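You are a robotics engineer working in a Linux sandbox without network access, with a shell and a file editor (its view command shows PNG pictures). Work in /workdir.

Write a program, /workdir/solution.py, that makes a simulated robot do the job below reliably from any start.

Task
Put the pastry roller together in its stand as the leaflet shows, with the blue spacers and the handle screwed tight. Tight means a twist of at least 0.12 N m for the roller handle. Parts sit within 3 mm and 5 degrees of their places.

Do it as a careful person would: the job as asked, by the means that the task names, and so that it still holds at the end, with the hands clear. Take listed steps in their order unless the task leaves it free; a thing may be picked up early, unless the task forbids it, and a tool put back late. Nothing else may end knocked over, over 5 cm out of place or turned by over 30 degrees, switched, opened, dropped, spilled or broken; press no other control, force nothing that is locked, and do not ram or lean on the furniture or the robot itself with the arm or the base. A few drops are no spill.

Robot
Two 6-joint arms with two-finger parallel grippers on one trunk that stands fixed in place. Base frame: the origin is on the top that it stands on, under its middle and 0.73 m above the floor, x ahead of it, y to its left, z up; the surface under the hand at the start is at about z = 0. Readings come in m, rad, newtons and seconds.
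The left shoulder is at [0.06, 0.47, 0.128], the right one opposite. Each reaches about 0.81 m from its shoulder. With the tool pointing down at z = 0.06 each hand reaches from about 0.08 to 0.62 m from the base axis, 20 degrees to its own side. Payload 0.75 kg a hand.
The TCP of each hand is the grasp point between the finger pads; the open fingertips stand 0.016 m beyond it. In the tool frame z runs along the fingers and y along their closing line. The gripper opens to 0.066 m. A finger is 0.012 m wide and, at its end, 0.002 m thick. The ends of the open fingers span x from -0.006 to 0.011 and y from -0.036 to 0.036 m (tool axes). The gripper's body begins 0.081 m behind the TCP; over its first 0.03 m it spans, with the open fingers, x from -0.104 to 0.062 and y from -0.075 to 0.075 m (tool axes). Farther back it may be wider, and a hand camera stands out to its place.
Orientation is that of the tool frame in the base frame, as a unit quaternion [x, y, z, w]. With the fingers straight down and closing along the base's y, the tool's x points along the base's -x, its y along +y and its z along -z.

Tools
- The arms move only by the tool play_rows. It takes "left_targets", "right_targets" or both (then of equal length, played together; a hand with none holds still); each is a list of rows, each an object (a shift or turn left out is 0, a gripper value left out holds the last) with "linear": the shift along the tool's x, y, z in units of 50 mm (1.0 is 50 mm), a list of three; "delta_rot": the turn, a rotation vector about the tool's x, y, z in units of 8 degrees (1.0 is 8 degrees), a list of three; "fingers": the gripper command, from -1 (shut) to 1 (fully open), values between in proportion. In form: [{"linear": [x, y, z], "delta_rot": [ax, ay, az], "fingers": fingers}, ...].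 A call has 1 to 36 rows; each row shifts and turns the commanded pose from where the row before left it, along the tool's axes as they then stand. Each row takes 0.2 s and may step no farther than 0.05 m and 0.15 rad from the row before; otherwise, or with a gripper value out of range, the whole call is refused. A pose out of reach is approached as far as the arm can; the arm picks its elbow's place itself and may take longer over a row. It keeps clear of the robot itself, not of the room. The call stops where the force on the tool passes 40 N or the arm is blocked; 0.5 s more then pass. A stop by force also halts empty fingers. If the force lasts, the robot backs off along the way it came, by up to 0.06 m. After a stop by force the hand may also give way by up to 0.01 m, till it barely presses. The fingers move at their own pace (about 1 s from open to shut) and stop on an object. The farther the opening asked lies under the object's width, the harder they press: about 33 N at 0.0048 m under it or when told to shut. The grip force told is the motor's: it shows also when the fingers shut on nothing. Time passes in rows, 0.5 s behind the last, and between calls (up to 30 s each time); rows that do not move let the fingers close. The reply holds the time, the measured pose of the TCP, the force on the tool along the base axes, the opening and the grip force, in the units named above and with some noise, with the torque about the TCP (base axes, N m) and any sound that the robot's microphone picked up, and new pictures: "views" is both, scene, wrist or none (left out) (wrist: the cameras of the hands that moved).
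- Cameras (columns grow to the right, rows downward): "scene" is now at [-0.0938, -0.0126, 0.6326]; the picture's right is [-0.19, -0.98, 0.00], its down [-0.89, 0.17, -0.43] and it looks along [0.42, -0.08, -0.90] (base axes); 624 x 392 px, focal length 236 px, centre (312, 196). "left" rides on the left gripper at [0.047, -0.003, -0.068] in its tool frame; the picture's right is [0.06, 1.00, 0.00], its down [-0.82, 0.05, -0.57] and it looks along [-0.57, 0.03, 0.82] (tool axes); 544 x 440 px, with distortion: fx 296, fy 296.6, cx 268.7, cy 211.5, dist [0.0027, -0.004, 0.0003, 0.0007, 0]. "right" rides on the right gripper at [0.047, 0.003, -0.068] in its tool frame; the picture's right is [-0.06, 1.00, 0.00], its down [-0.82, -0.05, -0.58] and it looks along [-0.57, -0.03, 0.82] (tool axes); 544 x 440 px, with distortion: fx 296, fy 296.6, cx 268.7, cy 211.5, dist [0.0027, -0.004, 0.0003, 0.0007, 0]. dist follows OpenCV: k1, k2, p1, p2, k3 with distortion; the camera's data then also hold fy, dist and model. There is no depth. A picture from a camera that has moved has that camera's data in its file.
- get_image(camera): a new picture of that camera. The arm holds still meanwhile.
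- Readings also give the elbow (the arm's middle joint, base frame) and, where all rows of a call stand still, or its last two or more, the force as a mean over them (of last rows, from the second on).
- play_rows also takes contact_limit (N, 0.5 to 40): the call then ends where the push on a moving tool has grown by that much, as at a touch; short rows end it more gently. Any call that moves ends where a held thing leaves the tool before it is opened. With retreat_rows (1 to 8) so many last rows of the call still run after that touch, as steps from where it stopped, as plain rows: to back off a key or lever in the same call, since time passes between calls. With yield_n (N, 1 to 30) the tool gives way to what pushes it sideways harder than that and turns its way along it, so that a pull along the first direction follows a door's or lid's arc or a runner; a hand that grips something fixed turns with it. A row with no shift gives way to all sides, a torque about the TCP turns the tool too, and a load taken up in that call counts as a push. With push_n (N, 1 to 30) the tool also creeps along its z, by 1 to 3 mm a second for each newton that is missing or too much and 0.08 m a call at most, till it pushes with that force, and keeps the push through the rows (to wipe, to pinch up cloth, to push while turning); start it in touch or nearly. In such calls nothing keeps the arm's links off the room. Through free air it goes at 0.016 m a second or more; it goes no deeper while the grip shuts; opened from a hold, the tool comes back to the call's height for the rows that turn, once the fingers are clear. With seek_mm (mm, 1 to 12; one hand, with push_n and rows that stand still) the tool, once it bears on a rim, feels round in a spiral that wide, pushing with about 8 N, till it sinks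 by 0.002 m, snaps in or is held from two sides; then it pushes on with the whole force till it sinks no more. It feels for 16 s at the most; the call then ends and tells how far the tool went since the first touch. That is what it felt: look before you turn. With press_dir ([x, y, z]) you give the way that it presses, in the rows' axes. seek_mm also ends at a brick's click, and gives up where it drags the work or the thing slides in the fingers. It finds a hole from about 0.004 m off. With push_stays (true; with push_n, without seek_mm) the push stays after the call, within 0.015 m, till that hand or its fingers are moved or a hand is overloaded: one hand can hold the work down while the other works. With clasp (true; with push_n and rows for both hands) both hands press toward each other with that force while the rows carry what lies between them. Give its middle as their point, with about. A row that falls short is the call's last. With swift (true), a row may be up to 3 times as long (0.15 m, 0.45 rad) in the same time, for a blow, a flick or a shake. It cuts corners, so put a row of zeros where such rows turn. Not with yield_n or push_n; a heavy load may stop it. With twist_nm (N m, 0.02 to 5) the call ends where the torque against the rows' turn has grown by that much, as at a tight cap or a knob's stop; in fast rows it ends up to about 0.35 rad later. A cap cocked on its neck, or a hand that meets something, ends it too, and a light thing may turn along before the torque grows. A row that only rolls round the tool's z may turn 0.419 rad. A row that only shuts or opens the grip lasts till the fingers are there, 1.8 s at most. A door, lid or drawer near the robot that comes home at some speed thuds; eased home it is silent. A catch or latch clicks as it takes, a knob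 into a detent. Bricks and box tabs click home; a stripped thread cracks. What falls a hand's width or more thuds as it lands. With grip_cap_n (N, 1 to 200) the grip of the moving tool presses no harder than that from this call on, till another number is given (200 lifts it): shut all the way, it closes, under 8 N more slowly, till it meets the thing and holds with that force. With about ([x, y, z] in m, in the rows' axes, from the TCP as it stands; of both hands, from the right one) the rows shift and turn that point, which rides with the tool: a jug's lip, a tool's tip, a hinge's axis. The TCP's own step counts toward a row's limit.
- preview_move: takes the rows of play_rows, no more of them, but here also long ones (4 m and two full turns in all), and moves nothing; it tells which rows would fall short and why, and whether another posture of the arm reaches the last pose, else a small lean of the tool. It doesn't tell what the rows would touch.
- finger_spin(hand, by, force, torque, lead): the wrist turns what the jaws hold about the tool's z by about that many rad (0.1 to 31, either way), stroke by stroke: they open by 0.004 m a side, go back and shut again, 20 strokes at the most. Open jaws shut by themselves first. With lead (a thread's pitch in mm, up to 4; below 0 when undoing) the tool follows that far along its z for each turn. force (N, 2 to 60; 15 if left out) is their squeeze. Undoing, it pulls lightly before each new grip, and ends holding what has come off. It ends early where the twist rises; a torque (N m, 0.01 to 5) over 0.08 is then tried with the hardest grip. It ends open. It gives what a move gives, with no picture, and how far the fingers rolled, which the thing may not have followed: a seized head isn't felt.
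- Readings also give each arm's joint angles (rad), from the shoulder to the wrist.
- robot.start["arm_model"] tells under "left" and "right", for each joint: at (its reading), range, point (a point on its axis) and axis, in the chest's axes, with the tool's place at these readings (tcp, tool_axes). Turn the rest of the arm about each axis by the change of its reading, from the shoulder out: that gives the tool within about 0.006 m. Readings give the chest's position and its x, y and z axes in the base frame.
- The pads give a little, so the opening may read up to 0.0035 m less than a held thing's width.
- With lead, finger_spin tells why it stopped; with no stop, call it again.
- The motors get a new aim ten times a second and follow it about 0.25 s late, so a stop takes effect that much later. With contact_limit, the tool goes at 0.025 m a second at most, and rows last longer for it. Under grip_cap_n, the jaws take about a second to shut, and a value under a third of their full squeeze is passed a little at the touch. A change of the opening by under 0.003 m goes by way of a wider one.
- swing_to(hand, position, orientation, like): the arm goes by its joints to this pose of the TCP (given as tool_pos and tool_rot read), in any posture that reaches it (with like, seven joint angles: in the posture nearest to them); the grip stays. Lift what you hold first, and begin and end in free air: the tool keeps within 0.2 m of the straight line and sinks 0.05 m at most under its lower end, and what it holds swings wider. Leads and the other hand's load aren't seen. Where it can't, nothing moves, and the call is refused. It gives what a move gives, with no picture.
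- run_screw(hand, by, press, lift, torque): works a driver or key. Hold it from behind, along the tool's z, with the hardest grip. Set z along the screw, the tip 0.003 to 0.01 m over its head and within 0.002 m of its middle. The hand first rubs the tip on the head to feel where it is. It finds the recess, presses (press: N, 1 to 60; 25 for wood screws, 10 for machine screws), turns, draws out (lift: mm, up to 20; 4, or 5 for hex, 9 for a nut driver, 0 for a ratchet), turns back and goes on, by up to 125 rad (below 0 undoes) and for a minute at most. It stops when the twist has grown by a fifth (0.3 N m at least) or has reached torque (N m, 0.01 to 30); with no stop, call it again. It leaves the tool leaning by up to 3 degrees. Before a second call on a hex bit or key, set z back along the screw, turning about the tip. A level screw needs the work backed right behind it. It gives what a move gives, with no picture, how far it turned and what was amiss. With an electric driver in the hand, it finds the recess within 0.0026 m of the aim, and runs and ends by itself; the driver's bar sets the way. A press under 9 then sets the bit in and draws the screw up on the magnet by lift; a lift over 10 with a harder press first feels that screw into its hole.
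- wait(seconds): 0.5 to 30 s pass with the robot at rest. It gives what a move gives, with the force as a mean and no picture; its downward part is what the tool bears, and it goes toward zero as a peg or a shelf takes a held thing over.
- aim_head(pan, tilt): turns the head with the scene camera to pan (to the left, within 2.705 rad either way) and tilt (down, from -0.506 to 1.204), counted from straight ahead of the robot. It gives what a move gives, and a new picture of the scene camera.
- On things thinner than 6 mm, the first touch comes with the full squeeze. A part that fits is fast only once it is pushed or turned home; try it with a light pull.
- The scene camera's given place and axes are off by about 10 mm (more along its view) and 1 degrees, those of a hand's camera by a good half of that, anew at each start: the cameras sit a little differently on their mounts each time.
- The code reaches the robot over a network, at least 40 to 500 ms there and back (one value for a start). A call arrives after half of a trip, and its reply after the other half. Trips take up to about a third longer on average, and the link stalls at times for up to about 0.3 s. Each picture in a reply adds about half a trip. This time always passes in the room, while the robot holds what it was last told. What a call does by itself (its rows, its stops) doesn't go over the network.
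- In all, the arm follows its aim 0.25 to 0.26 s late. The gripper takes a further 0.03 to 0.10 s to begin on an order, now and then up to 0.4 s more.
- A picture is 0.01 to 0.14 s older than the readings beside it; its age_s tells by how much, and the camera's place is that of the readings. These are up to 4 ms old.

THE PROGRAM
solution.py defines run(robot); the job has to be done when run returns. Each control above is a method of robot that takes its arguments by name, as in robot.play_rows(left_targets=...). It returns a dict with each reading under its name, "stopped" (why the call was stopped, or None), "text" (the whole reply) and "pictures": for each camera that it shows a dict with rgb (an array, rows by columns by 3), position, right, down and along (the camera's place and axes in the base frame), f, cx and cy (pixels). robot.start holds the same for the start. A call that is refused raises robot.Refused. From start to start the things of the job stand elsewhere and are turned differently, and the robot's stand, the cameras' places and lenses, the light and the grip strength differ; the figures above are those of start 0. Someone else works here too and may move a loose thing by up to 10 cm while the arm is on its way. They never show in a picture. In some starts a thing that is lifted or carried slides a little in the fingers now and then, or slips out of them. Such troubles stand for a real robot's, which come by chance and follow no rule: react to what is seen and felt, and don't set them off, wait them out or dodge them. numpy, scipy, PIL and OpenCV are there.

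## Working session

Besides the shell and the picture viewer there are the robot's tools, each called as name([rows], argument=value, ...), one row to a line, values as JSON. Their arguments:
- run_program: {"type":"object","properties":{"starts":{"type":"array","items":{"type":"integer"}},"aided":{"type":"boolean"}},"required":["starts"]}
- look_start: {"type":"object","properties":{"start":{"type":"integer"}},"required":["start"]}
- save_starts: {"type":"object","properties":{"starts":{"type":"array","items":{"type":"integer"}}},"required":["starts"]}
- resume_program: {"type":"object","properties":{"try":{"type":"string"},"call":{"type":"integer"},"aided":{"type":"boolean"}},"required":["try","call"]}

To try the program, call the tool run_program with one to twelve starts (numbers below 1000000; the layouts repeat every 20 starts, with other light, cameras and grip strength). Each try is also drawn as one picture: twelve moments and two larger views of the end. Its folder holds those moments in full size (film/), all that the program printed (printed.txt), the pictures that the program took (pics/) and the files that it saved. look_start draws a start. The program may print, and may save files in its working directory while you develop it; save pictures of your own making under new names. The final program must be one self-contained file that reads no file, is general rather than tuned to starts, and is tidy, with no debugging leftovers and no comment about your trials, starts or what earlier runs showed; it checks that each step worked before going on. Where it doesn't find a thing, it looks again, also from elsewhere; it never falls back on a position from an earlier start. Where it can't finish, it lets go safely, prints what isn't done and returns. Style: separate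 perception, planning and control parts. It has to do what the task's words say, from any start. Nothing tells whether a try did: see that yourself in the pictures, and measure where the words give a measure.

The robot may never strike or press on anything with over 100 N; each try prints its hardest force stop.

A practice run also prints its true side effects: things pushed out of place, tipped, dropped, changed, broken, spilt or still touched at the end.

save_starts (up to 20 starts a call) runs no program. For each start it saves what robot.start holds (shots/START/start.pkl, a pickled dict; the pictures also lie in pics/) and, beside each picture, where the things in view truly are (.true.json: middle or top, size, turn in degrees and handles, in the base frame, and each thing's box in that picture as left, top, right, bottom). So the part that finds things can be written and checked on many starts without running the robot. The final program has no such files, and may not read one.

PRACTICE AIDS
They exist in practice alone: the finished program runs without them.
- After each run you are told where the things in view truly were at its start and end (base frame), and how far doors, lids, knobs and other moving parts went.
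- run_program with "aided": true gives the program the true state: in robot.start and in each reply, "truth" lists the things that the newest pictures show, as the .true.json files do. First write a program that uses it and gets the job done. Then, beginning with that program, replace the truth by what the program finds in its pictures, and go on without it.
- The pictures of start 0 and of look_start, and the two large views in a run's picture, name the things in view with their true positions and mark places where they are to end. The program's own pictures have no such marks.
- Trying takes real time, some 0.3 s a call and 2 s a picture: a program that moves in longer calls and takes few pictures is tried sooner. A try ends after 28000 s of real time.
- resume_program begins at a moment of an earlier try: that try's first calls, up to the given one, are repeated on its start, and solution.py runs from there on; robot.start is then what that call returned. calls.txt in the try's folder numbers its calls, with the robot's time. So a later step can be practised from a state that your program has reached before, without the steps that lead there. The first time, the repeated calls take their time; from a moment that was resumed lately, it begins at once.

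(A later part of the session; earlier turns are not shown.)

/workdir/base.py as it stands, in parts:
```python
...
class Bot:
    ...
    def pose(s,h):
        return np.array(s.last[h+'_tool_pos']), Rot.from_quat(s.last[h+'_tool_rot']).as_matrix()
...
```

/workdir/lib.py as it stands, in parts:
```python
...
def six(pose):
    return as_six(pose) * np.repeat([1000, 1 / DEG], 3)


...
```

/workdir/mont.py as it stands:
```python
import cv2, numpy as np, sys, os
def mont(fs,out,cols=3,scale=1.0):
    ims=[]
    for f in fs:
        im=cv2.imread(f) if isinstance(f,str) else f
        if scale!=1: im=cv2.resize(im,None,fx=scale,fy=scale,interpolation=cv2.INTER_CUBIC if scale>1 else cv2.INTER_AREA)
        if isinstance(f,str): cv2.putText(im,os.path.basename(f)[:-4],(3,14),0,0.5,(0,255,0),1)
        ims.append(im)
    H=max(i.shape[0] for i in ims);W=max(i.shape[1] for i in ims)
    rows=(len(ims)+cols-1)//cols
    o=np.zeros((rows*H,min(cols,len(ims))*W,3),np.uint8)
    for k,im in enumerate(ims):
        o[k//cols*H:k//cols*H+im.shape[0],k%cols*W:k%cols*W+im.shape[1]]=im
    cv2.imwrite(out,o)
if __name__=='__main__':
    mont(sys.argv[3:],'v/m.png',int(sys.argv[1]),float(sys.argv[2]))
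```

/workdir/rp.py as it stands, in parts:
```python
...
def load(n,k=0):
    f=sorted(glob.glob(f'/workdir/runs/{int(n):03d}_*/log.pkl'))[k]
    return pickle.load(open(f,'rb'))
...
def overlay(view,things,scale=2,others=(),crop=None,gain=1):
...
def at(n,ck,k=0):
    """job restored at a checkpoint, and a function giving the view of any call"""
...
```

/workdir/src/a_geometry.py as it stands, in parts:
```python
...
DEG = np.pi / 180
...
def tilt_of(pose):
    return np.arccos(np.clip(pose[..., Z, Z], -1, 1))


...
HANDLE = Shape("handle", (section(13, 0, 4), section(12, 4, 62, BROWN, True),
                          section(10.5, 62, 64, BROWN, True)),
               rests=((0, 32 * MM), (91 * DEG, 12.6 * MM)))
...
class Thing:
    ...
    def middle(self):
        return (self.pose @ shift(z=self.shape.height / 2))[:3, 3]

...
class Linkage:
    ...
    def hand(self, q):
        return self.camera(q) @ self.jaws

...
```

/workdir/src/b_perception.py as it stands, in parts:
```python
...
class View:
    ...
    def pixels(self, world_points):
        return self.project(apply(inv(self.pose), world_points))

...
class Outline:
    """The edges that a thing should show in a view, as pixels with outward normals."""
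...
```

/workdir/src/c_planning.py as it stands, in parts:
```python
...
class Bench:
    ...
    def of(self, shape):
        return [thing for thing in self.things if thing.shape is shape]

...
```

```bash
cd /workdir && cat src/e_job.py src/z_dev.py x1.py build.sh rp.py
```

```text
# ======================================================================================
# The job
# ======================================================================================

STACK = (WHEEL, SPACER, WHEEL, SPACER, WHEEL, SPACER, WHEEL)
SOCKET_DEPTH = 34 * MM
MAST = Shape("mast", (section(45, 0, 40), section(30, 40, 300)))
ARM_BASE = Shape("arm base", (section(100, 0, 30), section(65, 30, 160)))


def six(pose):
    return as_six(pose) * np.repeat([1000, 1 / DEG], 3)


class Job:
    def __init__(self, robot):
        self.robot = robot
        self.arms = [Arm(robot, name) for name in ("left", "right")]
        self.bench = self.scene = self.stand = self.axle = None
        self.stack = []

    # ---- Getting about

    def travel(self, arm, q, gap=None, margin=12 * MM):
        for other in self.arms:
            if other is not arm:
                self.park(other)
        self.go(arm, q, gap, margin)

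    def go(self, arm, q, gap=None, margin=12 * MM):
        route = plan_route(self.bench, arm.linkage, arm.q, q, max(arm.gap, gap or 0), arm.load, margin)
        if arm.follow(route, gap=gap):
            raise Setback("the arm was stopped on its way")

    def park(self, arm):
        rest = park_posture(arm.linkage)
        if np.abs(arm.q - rest).max() > 0.15:
            self.go(arm, rest, margin=25 * MM)
        if not arm.aim_known:
            arm.swing(rest)

    # ---- Finding things

    def tour(self, arm, heights, count):
        postures = tour_postures(self.bench, arm.linkage, heights, count)
        views = []
        for q in postures[::-1 if arm.q[5] > 0 else 1]:
            self.travel(arm, q, FULL_GAP, 25 * MM)
            views.append(arm.look())
        return views

    def take_stock(self, views):
        bench = self.bench
        charts = [Chart(view, bench.board) for view in views]
        bench.things = []
        for shape, count in ((STAND, 1), (RED_SPACER, 3), (SPACER, 3), (WHEEL, 4), (AXLE, 1), (HANDLE, 1)):
            bench.things += find(shape, count, charts, bench.things + bench.robot_parts)
            if shape is AXLE:
                cup = Thing(CUP, shift(*bench.things[-1].pose[:2, 3], BOARD_TOP))
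                dbg('cup', refine(cup, views, bench.things))
                bench.things.append(cup)
        for t in bench.things: dbg(t.shape.name, six(t.pose))

    def survey(self):
        for arm in self.arms:
            arm.slide(shift(z=max(0, 0.26 - arm.hand[Z, 3])) @ arm.hand, free=False)
            arm.follow(joint_line(arm.q, park_posture(arm.linkage)), free=False, gap=FULL_GAP)
            arm.swing(park_posture(arm.linkage))
        self.scene = View(self.robot.aim_head(pan=0, tilt=1.0)["pictures"]["scene"])
        parts = [Thing(MAST, shift())] + [Thing(ARM_BASE, shift(*arm.linkage.shoulder[:2])) for arm in self.arms]
        bench = self.bench = Bench(Chart(self.scene).board(), parts)
        views = [self.scene]
        self.take_stock(views)
        for arm in self.arms[::-1]:
            for heights, count, searches in (((0.24, 0.28), 6, (45, 15, 0)), ((0.06, 0.12), 4, (15, 0))):
                views += self.tour(arm, heights, count)
                dbg('jaws', find_jaws([view for view in views if view.linkage is arm.linkage]))
                landmarks = [t for t in bench.things if t.upright and t.shape in (STAND, RED_SPACER, SPACER, WHEEL)]
                dbg('calibrated', calibrate(views, [bench.board] + landmarks, searches), arm.linkage.errors * 1000)
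                self.take_stock(views)
        self.stand = bench.of(STAND)[0]

    # ---- Taking things

    def pick(self, thing, use):
        hold = HOLDS[thing.shape]
        linkage, grasp = plan_grasp(self.bench, [arm.linkage for arm in self.arms], thing, use)
        arm = next(arm for arm in self.arms if arm.linkage is linkage)
        self.travel(arm, linkage.joints(shift(z=HOVER) @ thing.pose @ grasp), hold.opening)
        before, views = thing.pose, [arm.look()]
        dbg('pick', thing.shape.name, arm.name, arm.q, hunt(thing, views, 10 * MM), refine(thing, views, self.bench.things), six(inv(before) @ thing.pose))
        if thing.shape is not HANDLE:
            grasp = turn(Z, yaw_of(inv(thing.pose) @ before)) @ grasp
        goal = thing.pose @ grasp
        arm.slide(shift(z=3 * MM) @ goal, 8 * MM)
        dbg('settle', arm.settle(goal, across=1.0 * MM, height=0.8 * MM) * 1000)
        hand = arm.hand
        arm.grip(0)
        dbg('gap', arm.gap * 1000, arm.reading('grip_force'), six(inv(hand) @ arm.hand))
        arm.load = Thing(thing.shape, inv(arm.hand) @ thing.pose)
        self.bench.things.remove(thing)
        arm.slide(shift(z=45 * MM) @ arm.hand, 8 * MM)
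        self.see_load(arm, arm.look())
        return arm

    def see_load(self, arm, view):
        hand = view.pose @ arm.linkage.jaws
        held = Thing(arm.load.shape, hand @ arm.load.pose)

        def place(x):
            held.pose = hand @ shift(*PINCH) @ nudge(x) @ shift(*-PINCH) @ arm.load.pose
        adjust([(view, held)], place, np.r_[1 * MM, 0.7 * MM, 1 * MM, 1 * DEG, 1.5 * DEG, 1 * DEG], (8, 5, 3, 2, 2))
        if held.shape is AXLE:
            find_flats(held, [view], doubt=12 * DEG)
        dbg('load', support([view], held), six(inv(hand @ arm.load.pose) @ held.pose), 'gap', arm.gap * 1000)
        arm.load.pose = inv(hand) @ held.pose
        return held

    # ---- The steps

    def plan_seating(self, linkage, load):
        return plan_placing(self.bench, linkage, load, self.stand.pose @ shift(z=STAND.height), SOCKET_DEPTH,
                            range(0, 360, 60), [self.stand])

    def seat_axle(self):
        axle = self.bench.of(AXLE)[0]
        others = [t for t in self.bench.things if t is not axle]

        def use(linkage, load):
            self.bench.things = others
            plan = self.plan_seating(linkage, load)
            self.bench.things = others + [axle]
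            return plan
        arm = self.pick(axle, use)
        seat = inv(self.stand.pose) @ self.plan_seating(arm.linkage, arm.load)[1]
        goal = lambda z: self.stand.pose @ seat @ shift(z=z) @ inv(arm.load.pose)
        self.travel(arm, arm.linkage.joints(goal(14 * MM)))
        for _ in range(2):
            view = arm.look()
            held = self.see_load(arm, view)
            before = self.stand.pose
            adjust([(view, self.stand)], *placer({self.stand: spread(1, 0, 0, 0)}), (4, 2, 2), [held])
            dbg('stand', support([view], self.stand, [held]), six(inv(before) @ self.stand.pose))
            dbg('settle', arm.settle(goal(4 * MM), arm.load.pose[:3, 3], across=0.7 * MM) * 1000)
        checkpoint(self, 'above socket')
        for z in range(0, -50, -4):
            arm.slide(goal(z * MM), 2 * MM, free=False)
            now = six(inv(self.stand.pose @ seat) @ arm.hand @ arm.load.pose)
            dbg('down', z, now, arm.reading('contact_force'))
            if now[Z] - z > 5:
                break
        held = self.see_load(arm, arm.look())
        if now[Z] > -20:
            raise Setback('blocked')
        arm.grip(HOLDS[AXLE].opening)
        arm.load, self.axle = None, held
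        self.bench.things.append(held)
        before = held.pose
        adjust([(arm.look(), held)], *placer({held: spread(1, 3, 1, 3)}), (6, 4, 2, 2), self.bench.things)
        dbg('axle', six(inv(self.stand.pose @ seat) @ held.pose))
        arm.slide(shift(z=0.09) @ arm.hand)
        arm.look()

    def plan_threading(self, linkage, load):
        place = shift(*apply(self.axle.pose, UP * AXLE.height)[0])
        depth = min(AXLE.height - 64 * MM - sum(t.shape.height for t in self.stack), 80 * MM)
        return plan_placing(self.bench, linkage, load, place, depth, range(0, 360, 10), [self.axle] + self.stack)

    def see_tip(self, arm):
        top = self.plan_threading(arm.linkage, arm.load)[1]
        sides = sorted(beside(top @ shift(z=APPROACH) @ inv(arm.load.pose)), key=lambda hand: norm((hand - arm.hand)[:3, 3]))
        self.travel(arm, arm.linkage.joints(sides[0]))
        views = [arm.look()]
        arm.slide(sides[1])
        views.append(arm.look())
        tip = Thing(TIP, self.axle.pose @ shift(z=AXLE.height))
        for view in views:
            view.cover(self.see_load(arm, view))
        before = tip.pose
        score = hunt(tip, views, 3.5 * MM)
        adjust([(view, tip) for view in views], *placer({tip: spread(2, 1.5, 0, 0)}), (3, 2, 2))
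        dbg('tip', score, support(views, tip), six(inv(before) @ tip.pose), arm.q)
        return frame(top[:3, :3], tip.pose[:3, 3])

    def thread_ring(self, shape, off=(0, 0)):
        ring = min(self.bench.of(shape), key=lambda t: norm(t.middle - self.stand.middle) + (t in self.stack))
        arm = self.pick(ring, self.plan_threading)
        top = self.see_tip(arm)
        goal = lambda z, o=0: top @ shift(*np.multiply(off, o * MM), z) @ inv(arm.load.pose)
        now = lambda: six(inv(top) @ arm.hand @ arm.load.pose)
        arm.slide(goal(8 * MM, 1))
        dbg('settle', arm.settle(goal(4 * MM, 1), arm.load.pose[:3, 3], across=0.5 * MM) * 1000)
        for z in (0, -4, -8):
            arm.slide(goal(z * MM, 1), 2 * MM, free=False)
            dbg('down', z, now(), arm.reading('contact_force'))
        if now()[Z] > -4:
            dbg('BLOCKED')
            arm.look()
            arm.slide(goal(8 * MM))
            self.see_load(arm, arm.look())
            dbg('settle', arm.settle(goal(4 * MM), arm.load.pose[:3, 3], across=0.5 * MM) * 1000)
            for z in (0, -4, -8):
                arm.slide(goal(z * MM), 2 * MM, free=False)
                dbg('down', z, now(), arm.reading('contact_force'))
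            if now()[Z] > -4:
                arm.look()
                raise Setback('blocked')
        seat = 64 * MM + sum(t.shape.height for t in self.stack)
        end = max(seat - AXLE.height + MM, -84 * MM - HOLDS[shape].height)
        for z in np.linspace(-8 * MM, end, 2 + int(-end / 0.025))[1:]:
            arm.slide(goal(z), 5 * MM, free=False)
            dbg('down', z * 1000, now(), arm.reading('contact_force'))
        arm.grip(HOLDS[shape].width + 10 * MM)
        arm.load = None
        arm.slide(shift(z=14 * MM - end) @ arm.hand, 10 * MM)
        ring = Thing(shape, self.axle.pose @ shift(z=seat))
        view = arm.look()
        adjust([(view, ring)], *placer({ring: spread(2, 8, 0, 0)}), (5, 3, 2), [self.axle])
        dbg('placed', support([view], ring, [self.axle]), six(inv(self.axle.pose @ shift(z=seat)) @ ring.pose))
        ring.pose = self.axle.pose @ shift(z=seat)
        self.stack.append(ring)
        self.bench.things.append(ring)


# ---- dev only
import pickle as _pk, time as _tm, traceback as _tb, os as _os
np.set_printoptions(precision=2, suppress=True, linewidth=200)
def _pack(r):
    r=dict(r)
    if 'pictures' in r: r['pictures']={c:dict(p,rgb=cv2.imencode('.png',p['rgb'])[1]) for c,p in r['pictures'].items()}
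    return r
def _unpack(r):
    r=dict(r)
    if 'pictures' in r: r['pictures']={c:dict(p,rgb=cv2.imdecode(p['rgb'],1)) for c,p in r['pictures'].items()}
    return r
class Rec:
    def __init__(s,robot): s.r=robot;s.start=robot.start;s.Refused=robot.Refused;s.log=[('start',{},_pack(robot.start))]
    def __getattr__(s,n):
        def f(**kw):
            try: t=_tm.time();r=getattr(s.r,n)(**kw);r['real']=_tm.time()-t
            except s.Refused as e:
                s.log.append((n,kw,{'refused':str(e)}));raise
            s.log.append((n,kw,_pack(r)))
            if r.get('stopped'): dbg('STOPPED',r['stopped'])
            for l in r.get('text','').split('\n'):
                if 'sound' in l or 'heard' in l: dbg('SOUND',l)
            return r
        return f
_REC=[None];_LINES=[]
def dbg(*a):
    l=f'[{len(_REC[0].log)-1 if _REC[0] else 0}] '+' '.join(f'{x:.2f}' if isinstance(x,(float,np.floating)) else str(x) for x in a)
    _LINES.append(l)
    if _os.environ.get('DEVPRINT'): print(l)
class _P(_pk.Pickler):
    def persistent_id(s,o):
        if isinstance(o,Rec): return ('robot',)
        if isinstance(o,type) and globals().get(o.__name__) is o: return ('g',o.__name__)
        if isinstance(o,Shape):
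            for k,v in globals().items():
                if v is o: return ('g',k)
    def reducer_override(s,o):
        if globals().get(type(o).__name__) is type(o) and type(o) is not partial:
            d=dict(o.__dict__)
            if isinstance(o,View): d.update(image=None,known_slopes={})
            import copyreg
            return (copyreg._reconstructor,(type(o),object,None),d)
        return NotImplemented
def _setstate(s,d): s.__dict__.update(d);s.image=cv2.GaussianBlur(s.rgb.astype(np.float32),(0,0),0.7)
View.__setstate__=_setstate
def checkpoint(job,name):
    if _REC[0] and not _os.environ.get('OFFLINE'):
        n=len(_REC[0].log)-1;_P(open(f'ck_{n}.pkl','wb')).dump(job);dbg('CHECKPOINT',name)
def restore(path):
    _REC[0].log=_pk.load(open(_os.path.dirname(path)+'/log.pkl','rb'))[:int(path.split('_')[-1][:-4])+1]
    class U(_pk.Unpickler):
        def persistent_load(s,p): return _REC[0] if p[0]=='robot' else globals()[p[1]]
    return U(open(path,'rb')).load()
_run=run
def run(robot):
    rec=_REC[0]=Rec(robot);t=_tm.time();c=_tm.process_time()
    try: _run(rec)
    except Exception: print(_tb.format_exc()[-250:]);_LINES.append(_tb.format_exc())
    finally:
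        print('real %.0f s, cpu %.0f s'%(_tm.time()-t,_tm.process_time()-c))
        _pk.dump(rec.log,open('log.pkl','wb'));open('dbg.txt','w').write('\n'.join(_LINES)+'\n')
def run(robot):
    job = restore('/workdir/runs/010_start6/ck_149.pkl')
    for sh,off in list(zip(STACK,[(0,0),(0,0),(1.2,0),(0,1.5),(0,-2),(-2.2,0),(0,0)]))[2:]:
        job.thread_ring(sh,off)
        checkpoint(job,'ring')
    arm=job.pick(job.bench.of(HANDLE)[0],job.plan_threading)
    job.top=job.see_tip(arm)
    checkpoint(job,'handle beside')
#!/bin/sh
cd /workdir; cat src/[a-e]_*.py "$@" src/z_dev.py > solution.py; cp solution.py lib.py; python3 -c "import lib"
"""offline helpers: replay of logs, overlays"""
import pickle,glob,sys,os
os.environ.setdefault('DEVPRINT','1')
import lib
from lib import *
from mont import mont
def load(n,k=0):
    f=sorted(glob.glob(f'/workdir/runs/{int(n):03d}_*/log.pkl'))[k]
    return pickle.load(open(f,'rb'))
class Stop(BaseException): pass
class Replay:
    class Refused(Exception): pass
    def __init__(s,log,upto=None): s.log=log;s.i=0;s.start=lib._unpack(log[0][2]);s.upto=upto or len(log)
    def __getattr__(s,n):
        def f(**kw):
            s.i+=1
            if s.i>=s.upto: raise Stop('end')
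            name,k,r=s.log[s.i]
            if name!=n or k.get('views')!=kw.get('views'): raise Stop(f'diverged at {s.i}: {n} vs {name}')
            if 'refused' in r: raise s.Refused(r['refused'])
            return lib._unpack(r)
        return f
def overlay(view,things,scale=2,others=(),crop=None,gain=1):
    im=cv2.resize(np.clip(view.rgb[...,::-1]*float(gain),0,255).astype(np.uint8),None,fx=scale,fy=scale,interpolation=cv2.INTER_CUBIC)
    for t in things:
        o=Outline(view,t,others)
        for p,m in zip(o.pixels,o.matched()):
            cv2.circle(im,tuple((((p+.5)*scale-.5)*16).astype(int)),16,(0,255,0) if m else (0,0,255),-1,cv2.LINE_AA,4)
    if crop is not None:
        x,y,w,h=[int(c*scale) for c in crop];im=cv2.copyMakeBorder(im,h,h,w,w,cv2.BORDER_CONSTANT)[y+h-h//2:y+h+h//2,x+w-w//2:x+w+w//2]
    return im
def truth(log):
    T={}
    for n,k,r in log:
        for t in r.get('truth',[]) or []:
            T[(t['name'],tuple(np.round(t['centre'],3)))]=t
    return list(T.values())
def at(n,ck,k=0):
    """job restored at a checkpoint, and a function giving the view of any call"""
    log=load(n,k);d=os.path.dirname(sorted(glob.glob(f'/workdir/runs/{int(n):03d}_*/log.pkl'))[k])
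    os.environ['OFFLINE']='1';R=Replay(log);R.i=ck;rec=lib._REC[0]=lib.Rec(R);rec.log=list(log[:ck+1])
    job=lib.restore(f'{d}/ck_{ck}.pkl')
    def view(i):
        r=lib._unpack(log[i][2]);(c,p),=r['pictures'].items();v=View(p)
        if c=='scene': v.pose=job.scene.pose;return v
        a=job.arms[c=='right'];tool=frame((v.pose @ inv(a.linkage.mount))[:3, :3], r[c+"_tool_pos"])
        return v.ride(a.linkage,a.linkage.read_joints(tool),r[c+'_finger_gap'])
    return job,view,log
def unroll(v,pose,z0,z1,half=18,s=10):
    """picture resampled on the plane through the axis that faces the camera; mm grid ticks"""
    eye=(inv(pose)@v.pose)[:3,3];u=unit(np.cross(UP,eye))
    a,z=np.meshgrid(np.arange(-half,half,1/s),np.arange(z1,z0,-1/s))
    P=apply(pose,(a[...,None]*u+z[...,None]*UP)*MM)
    im=cv2.remap(np.ascontiguousarray(v.rgb[...,::-1]),v.pixels(P).astype(np.float32),None,cv2.INTER_CUBIC)
    for k in range(z0,z1):
        y=int((z1-k)*s);cv2.line(im,(0,y),(14 if k%5==0 else 6,y),(255,0,0),1)
        if k%5==0: cv2.putText(im,str(k),(14,y+4),0,.35,(255,0,0),1)
    for k in range(-half,half):
        x=int((k+half)*s);cv2.line(im,(x,0),(x,14 if k%5==0 else 6),(255,0,0),1)
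    def circ(r,h,col=(0,255,0)):
        t=np.arange(0,360,8)*DEG;p=np.c_[r*np.cos(t),r*np.sin(t),np.full(len(t),h)]*MM;n=np.cross(u,UP)
        p=eye+(p-eye)*(-(eye@n)/((p-eye)@n))[:,None]
        for q in p/MM: cv2.circle(im,(int((q@u+half)*s),int((z1-q[2])*s)),1,col,-1)
    return im,circ
def topview(v,pose,z,half=14,s=16,gain=1):
    """picture resampled on the plane z (mm) of a pose; circ draws circles"""
    eye=(inv(pose)@v.pose)[:3,3]/MM
    x,y=np.meshgrid(np.arange(-half,half,1/s),np.arange(half,-half,-1/s))
    P=apply(pose,np.dstack([x,y,np.full(x.shape,z)])*MM)
    im=cv2.remap(np.ascontiguousarray(v.rgb[...,::-1]),v.pixels(P).astype(np.float32),None,cv2.INTER_CUBIC)
    im=np.clip(im*float(gain),0,255).astype(np.uint8)
    def circ(r,h,col=(0,255,0)):
        t=np.arange(0,360,15)*DEG;p=np.c_[r*np.cos(t),r*np.sin(t),np.full(len(t),h)]
        p=eye+(p-eye)*(z-eye[2])/(h-eye[2])
        for q in p: cv2.circle(im,(int((q[0]+half)*s),int((half-q[1])*s)),1,col,-1)
    return im,circ
```

resume_program(try="010_start6", call=149, aided=true)

```text
start 6: the program ran to its end; ended at 715 s after 178 calls; force stops 0; side effects: roller handle is still touched; picture: runs/011_start6/film.png
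truly, at the start (base frame, m): roller axle middle [0.33, 0.15, 0.103], turned -70.0 degrees; fluted wheel middle [0.132, -0.196, 0.019], turned 99.0 degrees; blue spacer middle [0.438, -0.095, 0.014], turned 61.0 degrees; fluted wheel middle [0.244, -0.3, 0.019], turned 173.0 degrees; blue spacer middle [0.182, 0.269, 0.014], turned -152.0 degrees; fluted wheel middle [0.16, -0.009, 0.019], turned 41.0 degrees; blue spacer middle [0.146, 0.105, 0.014], turned 136.0 degrees; fluted wheel middle [0.427, -0.177, 0.019], turned 179.0 degrees; roller handle middle [0.426, -0.278, 0.041], turned 170.0 degrees; roller stand middle [0.28, 0.0, 0.034], turned -90.0 degrees; red spacer middle [0.24, 0.183, 0.019], turned -90.0 degrees; roller board middle [0.3, 0.0, 0.02], turned -90.0 degrees; red spacer middle [0.36, 0.245, 0.019], turned -90.0 degrees; red spacer middle [0.27, 0.3, 0.019], turned -90.0 degrees; roller leaflet middle [0.57, 0.0, 0.133], turned -90.0 degrees
truly, at the end (base frame, m): roller axle middle [0.28, 0.0, 0.119], turned -30.0 degrees; fluted wheel middle [0.281, 0.0, 0.159], turned -1.0 degrees; fluted wheel middle [0.28, 0.0, 0.189], turned -117.0 degrees; blue spacer middle [0.281, 0.0, 0.174], turned -100.0 degrees; fluted wheel middle [0.281, 0.0, 0.099], turned -36.0 degrees; fluted wheel middle [0.281, -0.001, 0.129], turned -131.0 degrees; roller handle middle [0.266, 0.033, 0.242], turned 179.0 degrees; roller stand middle [0.28, 0.0, 0.034], turned -90.0 degrees; roller board middle [0.3, 0.0, 0.02], turned -90.0 degrees; red spacer middle [0.24, 0.183, 0.019], turned -90.0 degrees; red spacer middle [0.36, 0.245, 0.019], turned -90.0 degrees; red spacer middle [0.27, 0.3, 0.019], turned -90.0 degrees; roller leaflet middle [0.57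, 0.0, 0.133], turned -90.0 degrees
real 556 s, cpu 5 s
```

View /workdir/start0/pics/000_scene.png

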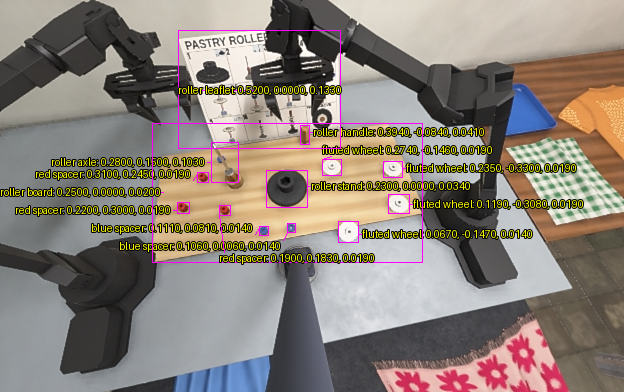

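```bash
cd /workdir && cat runs/011*/dbg.txt
```

```text
[152] pick wheel right [ 0.86  0.33  1.74 -0.56  0.95 -1.63] 0.58 0.93 [0.11 0.25 0.47 0.   0.   0.  ]
[157] settle [ 0.53  0.04 -0.21]
[158] gap 20.80 33.3 [-0.69  0.63  0.31 -0.03  0.03 -0.36]
[160] load 0.86 [-0.06 -0.53  1.26 -0.19 -0.21  0.  ] gap 20.80
[164] load 0.75 [ 0.03  0.11  1.07  0.63  0.04 -0.  ] gap 20.80
[164] load 0.79 [-0.03  0.07 -0.69  0.29 -0.13  0.  ] gap 20.80
[164] tip 0.48 0.83 [-0.38 -0.8  -0.42 -0.   -0.    0.  ] [ 1.34  0.31  1.15 -0.32  1.34 -2.31]
[172] settle [ 0.16  0.05 -0.9 ]
[173] down 0 [ 2.24  0.04  0.02 -0.15 -0.26 -0.11] [ 5.7 16.4  5. ]
[174] down -4 [ 1.11  0.33 -3.79 -0.14 -0.26 -0.1 ] [ 7.2 15.8  5.4]
[175] down -8 [ 1.3   1.07 -9.3  -0.12  0.13  0.22] [-1.8 -5.3  0.2]
[176] down -29.50 [  0.89  -1.63 -29.04  -0.2   -0.29  -0.26] [ 6.  15.5  4.4]
[177] down -51.00 [  0.75  -0.28 -50.     0.1   -0.18   0.08] [0.7 2.6 6.5]
[178] down -72.50 [  0.12  -0.17 -71.83   0.03  -0.2    0.01] [2.  2.8 6. ]
[179] down -94.00 [  1.05   0.35 -91.98   0.15  -0.49   0.11] [1.2 3.1 8.2]
[182] placed 0.95 [ 0.47 -0.11  6.49 -0.   -0.    0.  ]
[182] CHECKPOINT ring
[184] pick blue spacer right [ 0.92  0.49  1.52 -0.51  0.91 -1.87] 0.78 0.96 [ 0.11 -0.04 -0.05  0.    0.    0.  ]
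[187] settle [ 0.34  0.36 -0.32]
[188] gap 22.60 32.4 [ 0.24  2.02  0.3  -0.5  -0.13  0.58]
[190] load 0.83 [ 0.47 -1.77 -1.39  0.12  0.21  0.03] gap 22.60
[194] load 0.67 [ 0.12  0.14 -0.43  0.5  -1.44  0.01] gap 22.50
[194] load 0.80 [-0.04  0.01 -0.4   0.01  0.02 -0.  ] gap 22.50
[194] tip 0.52 0.87 [-0.46 -0.83 -0.29 -0.   -0.    0.  ] [ 1.33  0.27  1.25 -0.31  1.26 -2.39]
[200] settle [ 0.27 -0.05  0.86]
[201] down 0 [ 0.49  2.37 -1.03 -0.14  0.1  -0.01] [2.3 3.4 5.3]
[202] down -4 [ 0.78  1.97 -2.29  0.29 -0.03 -0.39] [ 5.1 16.5  6. ]
[203] down -8 [ 1.68  0.87 -5.28 -0.27 -0.46  0.13] [ 5.  15.3  5.5]
[204] down -30.00 [  0.22   0.68 -28.87   0.3   -0.14   0.06] [ 5.4 16.8  4.9]
[205] down -52.00 [  1.4   -0.41 -51.48  -0.08  -0.2    0.14] [0.2 3.8 6.5]
[206] down -74.00 [  0.78   0.92 -73.6    0.03  -0.18   0.  ] [2.3 0.7 5.9]
[209] placed 1.00 [ 0.27  0.11 -1.12 -0.   -0.    0.  ]
[209] CHECKPOINT ring
[212] pick wheel right [ 0.9  -0.15  2.39  0.65  0.98  1.35] 0.52 0.82 [0.99 1.02 0.47 0.   0.   0.  ]
[215] settle [-0.51  0.34  0.21]
[216] gap 19.80 33.1 [-0.05 -0.14  0.09  0.   -0.   -0.  ]
[218] load 0.80 [-0.26 -0.02  1.72 -0.41 -0.51 -0.  ] gap 19.80
[223] load 0.78 [-0.11 -0.1   1.12 -0.08  1.02  0.  ] gap 19.80
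[223] load 0.79 [ 0.04 -0.03 -0.44  0.04 -0.02 -0.  ] gap 19.80
[223] tip 0.52 0.90 [-0.35 -0.9  -0.31 -0.   -0.    0.  ] [ 1.34  0.3   1.18 -0.34  1.32 -2.31]
[228] settle [-0.35 -0.29  0.3 ]
[229] down 0 [-0.43 -0.74  0.12 -0.09 -0.03 -0.38] [0.8 1.3 4.5]
[230] down -4 [-0.2  -1.03 -2.63 -0.05  0.21 -0.19] [ 6.7 17.5  5.2]
[231] down -8 [-0.75 -1.58 -5.89 -0.08  0.48 -0.23] [ 5.  15.4  6. ]
[232] down -26.67 [ -0.38   1.23 -26.02  -0.07   0.07  -0.52] [-0.4  1.2  5. ]
[233] down -45.33 [ -0.54   0.66 -45.26   0.08   0.46  -0.49] [1.4 2.7 6.8]
[234] down -64.00 [ -1.43   0.56 -61.87   0.15   0.49  -0.34] [0.8 2.6 6.2]
[237] placed 0.99 [ 0.16 -0.22  5.99 -0.   -0.    0.  ]
[237] CHECKPOINT ring
[241] pick blue spacer left [-0.61 -0.07  2.35 -0.5   1.16 -0.83] 0.78 0.90 [ 1.06  0.05 -0.15  0.    0.    0.  ]
[246] settle [-0.73  0.21 -0.03]
[247] gap 21.90 32.5 [-0.45 -0.24 -0.14  0.23  0.15 -0.57]
[249] load 0.93 [-0.25  0.25 -1.18  0.02  0.18  0.  ] gap 21.90
[253] load 0.83 [ 0.18  0.15  0.43  0.94 -0.3   0.  ] gap 21.90
[253] load 0.85 [ 0.02 -0.14  0.76 -0.95  0.04 -0.  ] gap 21.90
[253] tip 0.47 0.90 [-0.03 -0.07  0.42 -0.   -0.    0.  ] [-0.88  0.35  1.14 -0.39  1.35 -2.26]
[262] settle [ 1.27 -0.25  0.35]
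[263] down 0 [-2.64  0.31  1.45 -0.   -0.01 -0.1 ] [  9.6 -14.    5.5]
[264] down -4 [-3.34  0.21  1.54 -0.57  0.12 -0.  ] [  9.8 -12.5   5.9]
[265] down -8 [-5.48 -2.42  1.64 -1.34  0.88 -0.35] [ 5.5 -7.9 17.3]
[265] BLOCKED
[268] load 0.92 [-0.06  0.31 -2.96  1.06  1.01  0.  ] gap 21.90
[276] settle [-0.15 -0.07 -0.29]
[277] down 0 [-0.26 -0.06  0.66  0.   -0.03 -0.24] [  8.9 -14.1   5.3]
[278] down -4 [ 0.37  0.05 -2.56 -0.12 -0.24 -0.09] [  8.4 -14.    4.8]
[279] down -8 [ 0.85  0.15 -5.86 -0.12 -0.25 -0.08] [  8.5 -13.1   4.9]
[280] down -26.00 [  0.89  -0.07 -25.5    0.13  -0.1   -0.12] [ 1.3 -1.4  5. ]
[281] down -44.00 [ -0.72   0.41 -43.74   0.11  -0.23  -0.07] [ 0.6 -1.2  5.6]
[284] placed 1.00 [ 0.3   0.39 -1.02 -0.   -0.    0.  ]
[284] CHECKPOINT ring
[287] pick wheel right [ 1.14 -0.17  2.41 -0.58  1.07 -1.07] 0.54 0.86 [0.34 1.14 0.51 0.   0.   0.  ]
[291] settle [-0.67  0.17  0.66]
[292] gap 20.70 33.8 [-0.2   0.81  1.09 -0.24  0.2  -0.29]
[294] load 0.88 [-0.21 -1.12  2.53 -0.35 -0.33 -0.01] gap 20.70
[298] load 0.74 [-0.02  0.    0.77  0.18 -0.55 -0.  ] gap 19.90
[298] load 0.77 [ 0.04  0.09 -0.75  0.26 -0.38  0.  ] gap 19.90
[298] tip 0.45 0.81 [-0.62 -0.81  0.29 -0.   -0.    0.  ] [ 1.34  0.36  1.09 -0.35  1.4  -2.25]
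[307] settle [-0.43 -0.06 -0.49]
[308] down 0 [ 1.06 -0.46 -0.14 -0.17 -0.06  0.01] [1.7 3.  6.2]
[309] down -4 [ 0.52 -0.24 -4.   -0.11  0.1  -0.13] [ 6.1 17.8  5.9]
[310] down -8 [ 0.38  0.16 -7.37 -0.11 -0.06 -0.1 ] [ 7.1 18.2  6.5]
[311] down -21.00 [  0.81   0.91 -18.88   0.08  -0.25  -0.09] [ 4.3 16.   4.9]
[312] down -34.00 [  0.55   0.08 -31.71   0.06  -0.2    0.17] [ 4.3 16.7  4.5]
[315] placed 0.96 [-0.15 -1.    3.8  -0.   -0.    0.  ]
[315] CHECKPOINT ring
[317] pick handle right [ 0.44  0.18  1.88  0.07  0.91 -0.19] 0.44 0.80 [  0.51   0.95   0.01   0.     0.   -16.  ]
[320] settle [ 0.2   0.06 -0.29]
[321] gap 23.30 33.1 [0.59 0.01 0.69 0.22 0.05 0.09]
[323] load 0.66 [ 2.56  1.85  0.73  2.45 -3.26 -0.6 ] gap 23.30
[327] load 0.80 [ 1.24 -0.11  0.15  0.4  -2.54 -0.41] gap 23.30
[327] load 0.78 [ 0.2  -0.17  0.04  0.17 -0.91 -0.14] gap 23.30
[327] tip 0.35 0.61 [-1.1  -0.75  0.32 -0.   -0.    0.  ] [ 1.2   0.81  0.25 -0.08  2.01  0.69]
[327] CHECKPOINT handle beside
```

View /workdir/runs/011_start6/film.png

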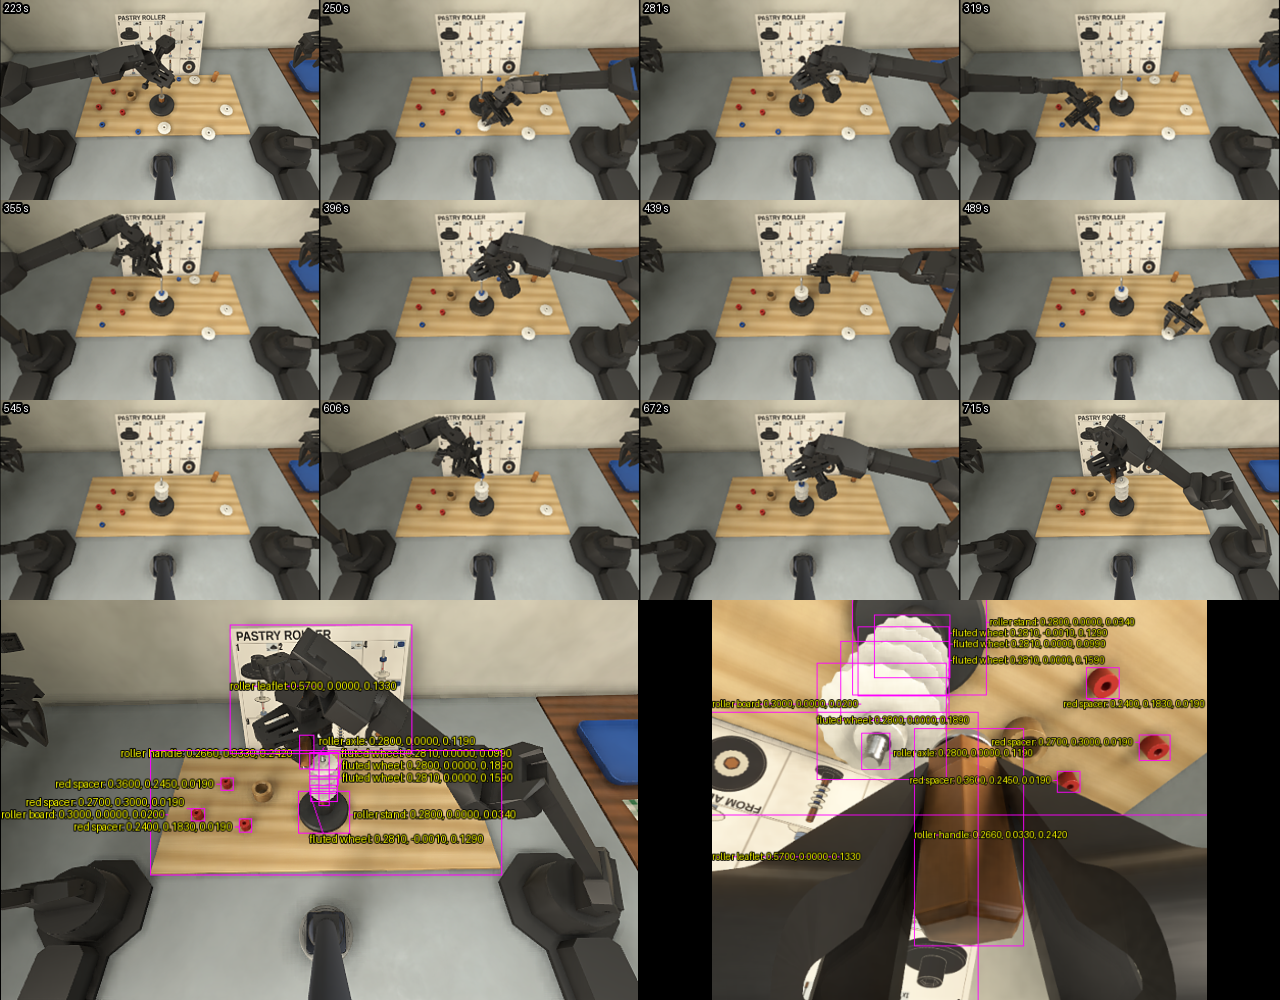

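```bash
cd /workdir && cat > o8.py <<'E'
from rp import *
job,view,log=at(11,327)
arm=job.arms[1]
print([t for t in log[327][2]['truth'] if 'handle' in t['name']])
print([t for t in log[317][2]['truth'] if 'handle' in t['name']])
ims=[]
for i in (317,323,325,327):
    if not log[i][2].get('pictures'): print('nopic',i);continue
    v=view(i);hand=v.pose@arm.linkage.jaws
    held=Thing(HANDLE,hand@arm.load.pose)
    print(i,six(held.pose),held.middle)
    ims.append(overlay(v,[held] if i>317 else [],scale=1.5,gain=1.3))
print(six(arm.load.pose), tilt_of(arm.load.pose)/DEG)
mont(ims,'v/a.png',2,1)
import collections
T=collections.defaultdict(float)
for i in range(150,328):
    n,k,r=log[i]
    rows=len(k.get('left_targets') or k.get('right_targets') or [])
    if i>284: print(i,n,rows,k.get('views'),round(r['t']-log[i-1][2]['t'],2),round(r.get('real',0),2))
E
python3 o8.py
```

```text
[{'name': 'roller handle', 'centre': [0.266, 0.033, 0.242], 'size': [0.026, 0.028, 0.064], 'yaw': 179.0, 'tilt': 4, 'foot_top_z': [0.209, 0.275]}]
[{'name': 'roller handle', 'centre': [0.426, -0.278, 0.041], 'size': [0.026, 0.028, 0.064], 'yaw': 170.0, 'tilt': 0, 'foot_top_z': [0.009, 0.073]}]
317 [ 441.61 -280.81   48.07    3.87   -6.7     7.26] [ 0.44 -0.28  0.08]
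323 [ 440.51 -281.91   55.24    2.44   -6.93   -9.36] [ 0.44 -0.28  0.09]
325 [328.4  -34.23 221.66   0.61  -3.38  -0.13] [ 0.33 -0.03  0.25]
327 [277.51  27.06 209.54   0.86  -3.32  -0.36] [0.28 0.03 0.24]
[  -0.91   -0.56   28.57   46.6  -169.48   -3.  ] 175.36491680013097
285 play_rows 22 none 5.2 3.69
286 play_rows 25 none 5.7 4.71
287 play_rows 1 wrist 0.8 1.55
288 play_rows 7 none 2.2 1.78
289 play_rows 6 none 1.8 1.31
290 play_rows 6 none 1.8 1.92
291 play_rows 6 none 1.8 2.9
292 play_rows 1 none 1.7 3.72
293 play_rows 9 none 2.4 5.24
294 play_rows 1 wrist 0.8 1.76
295 play_rows 14 none 3.6 6.09
296 play_rows 1 wrist 0.8 1.72
297 play_rows 9 none 2.5 3.73
298 play_rows 1 wrist 0.8 1.78
299 play_rows 7 none 2.2 3.66
300 play_rows 6 none 1.8 2.88
301 play_rows 6 none 1.8 4.15
302 play_rows 6 none 1.8 5.21
303 play_rows 6 none 1.8 3.41
304 play_rows 6 none 1.8 2.49
305 play_rows 6 none 1.9 2.27
306 play_rows 6 none 1.8 3.09
307 play_rows 6 none 1.8 2.31
308 play_rows 5 none 1.6 4.62
309 play_rows 5 none 1.7 2.95
310 play_rows 6 none 1.8 4.13
311 play_rows 6 none 1.8 7.95
312 play_rows 7 none 2.0 8.64
313 play_rows 1 none 1.0 2.44
314 play_rows 8 none 2.2 2.11
315 play_rows 1 wrist 0.9 1.38
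316 play_rows 30 none 6.9 5.83
317 play_rows 1 wrist 0.8 1.28
318 play_rows 8 none 2.3 2.17
319 play_rows 6 none 2.1 1.5
320 play_rows 6 none 1.8 1.42
321 play_rows 1 none 1.2 2.7
322 play_rows 9 none 2.5 5.24
323 play_rows 1 wrist 0.8 1.63
324 play_rows 15 none 3.8 5.01
325 play_rows 1 wrist 0.8 1.83
326 play_rows 9 none 2.5 4.3
327 play_rows 1 wrist 0.8 1.85
```

View /workdir/v/a.png

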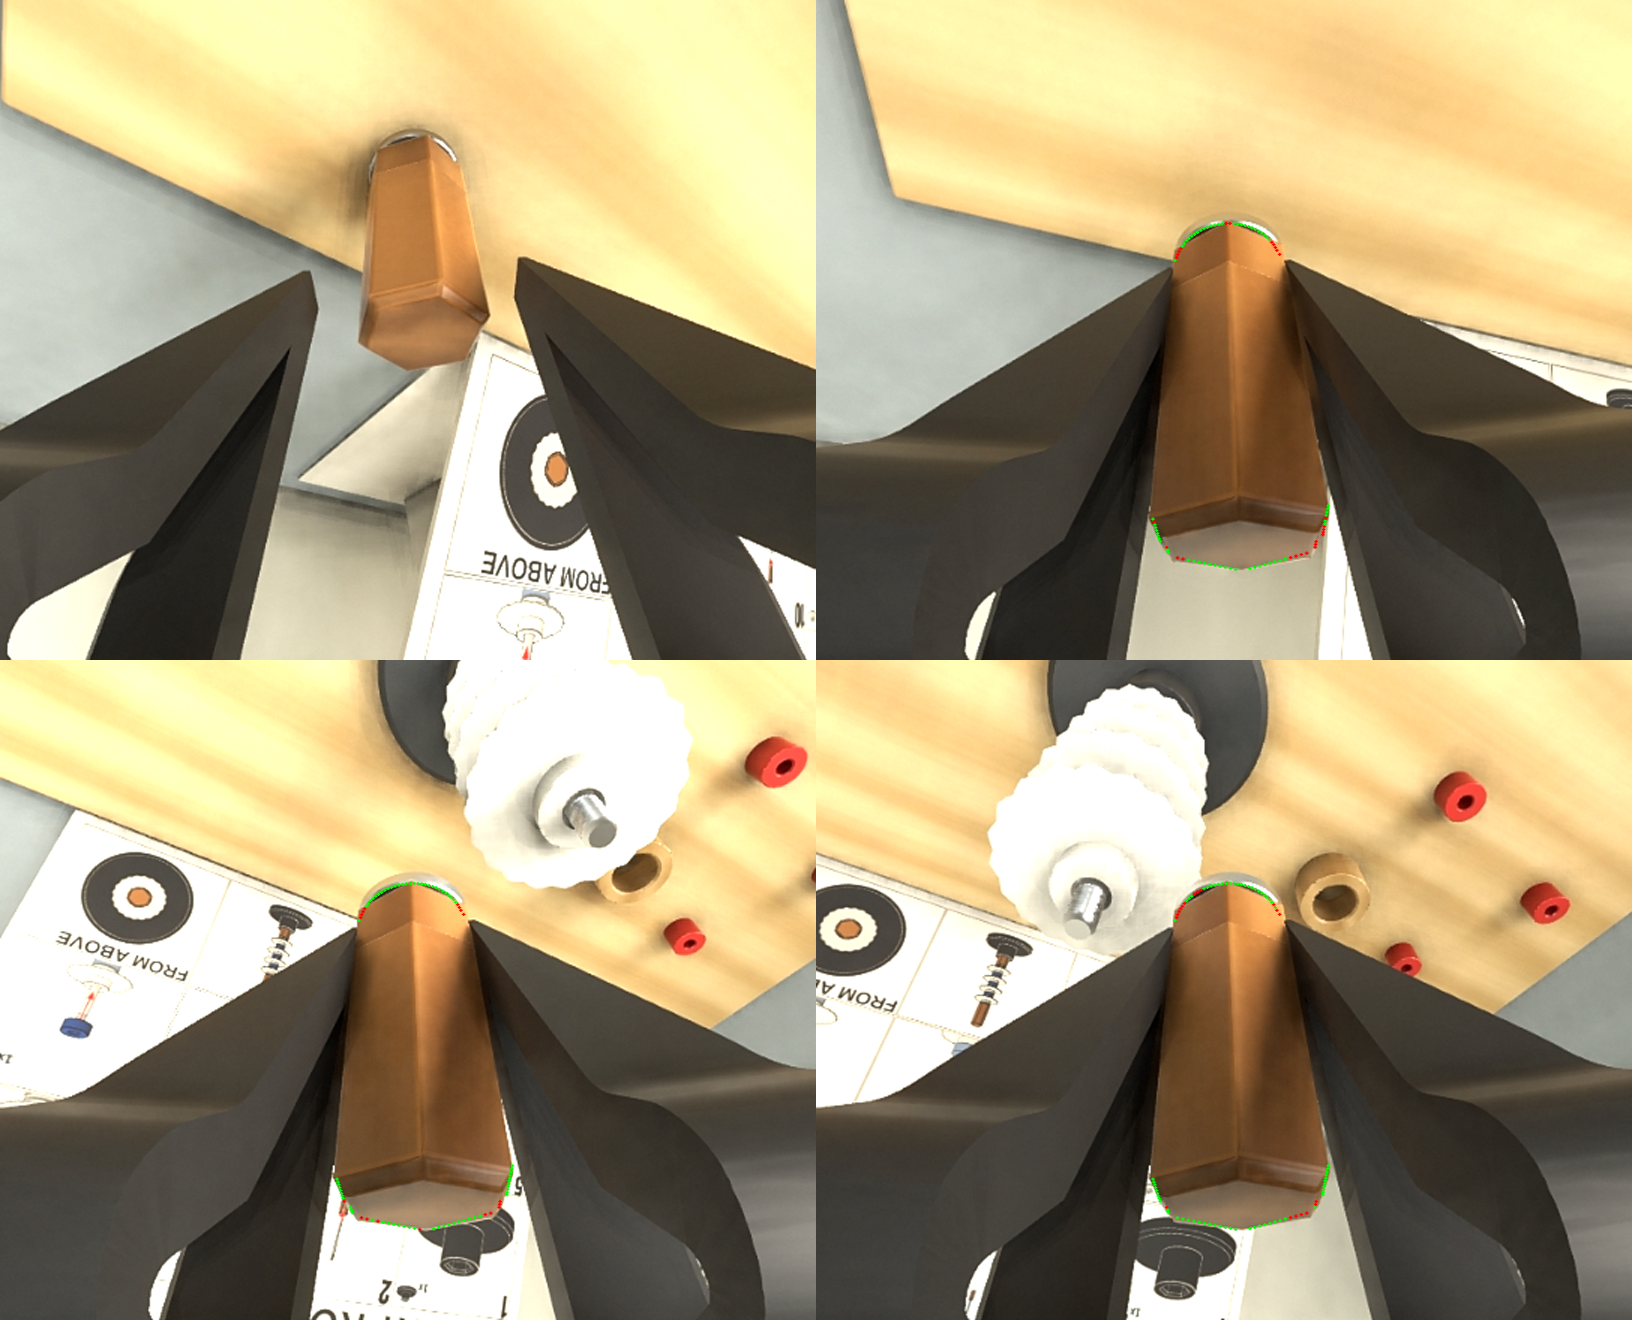

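```bash
cd /workdir && cat > o8.py <<'E'
from rp import *
job0,view,log=at(11,315)
h=job0.bench.of(HANDLE)[0]
print(six(h.pose))
for i in (321,322,323,325):
  print(i,[t for t in log[i][2].get('truth',[]) if 'handle' in t['name']])
c=[]
for i in range(1,318):
    if log[i][2].get('pictures') and 'scene' not in log[i][2]['pictures']:
        v=view(i)
        o=Outline(v,h)
        if o.share>.8: 
            e=(inv(h.pose)@v.pose)[:3,3]
            c.append((norm(e),i,np.arctan2(e[2]-.03,norm(e[:2]))/DEG))
c.sort();print(np.array(c)*[1000,1,1])
ims=[]
for _,i,_ in c[:6]:
    v=view(i);p=v.pixels(h.middle[None])[0]
    s=900/ (v.focal[0]*.09/norm((inv(h.pose)@v.pose)[:3,3]-[0,0,.03]))
    im=overlay(v,[],scale=s*.7,crop=(p[0],p[1],700/s,900/s),gain=1.3)
    ims.append(cv2.resize(im,(490,630)))
mont(ims,'v/a.png',3,1)
E
python3 o8.py
```

```text
[ 436.7  -283.29    8.91    0.      0.      8.01]
321 [{'name': 'roller handle', 'centre': [0.426, -0.278, 0.041], 'size': [0.026, 0.028, 0.064], 'yaw': 170.0, 'tilt': 0, 'foot_top_z': [0.009, 0.073]}]
322 [{'name': 'roller handle', 'centre': [0.425, -0.279, 0.086], 'size': [0.026, 0.028, 0.064], 'yaw': 170.0, 'tilt': 0, 'foot_top_z': [0.054, 0.119]}]
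323 [{'name': 'roller handle', 'centre': [0.426, -0.279, 0.087], 'size': [0.026, 0.028, 0.064], 'yaw': 170.0, 'tilt': 0, 'foot_top_z': [0.055, 0.119]}]
325 [{'name': 'roller handle', 'centre': [0.316, -0.03, 0.253], 'size': [0.026, 0.028, 0.064], 'yaw': 179.0, 'tilt': 4, 'foot_top_z': [0.22, 0.287]}]
[[139.25 317.    53.55]
 [383.5    9.    72.85]
 [486.41  45.    14.8 ]
 [531.91  54.    11.07]
 [532.72  56.    10.94]
 [541.66  51.    14.63]
 [544.28  58.    15.58]
 [710.57  47.    11.59]
 [854.91  35.    19.07]]
```

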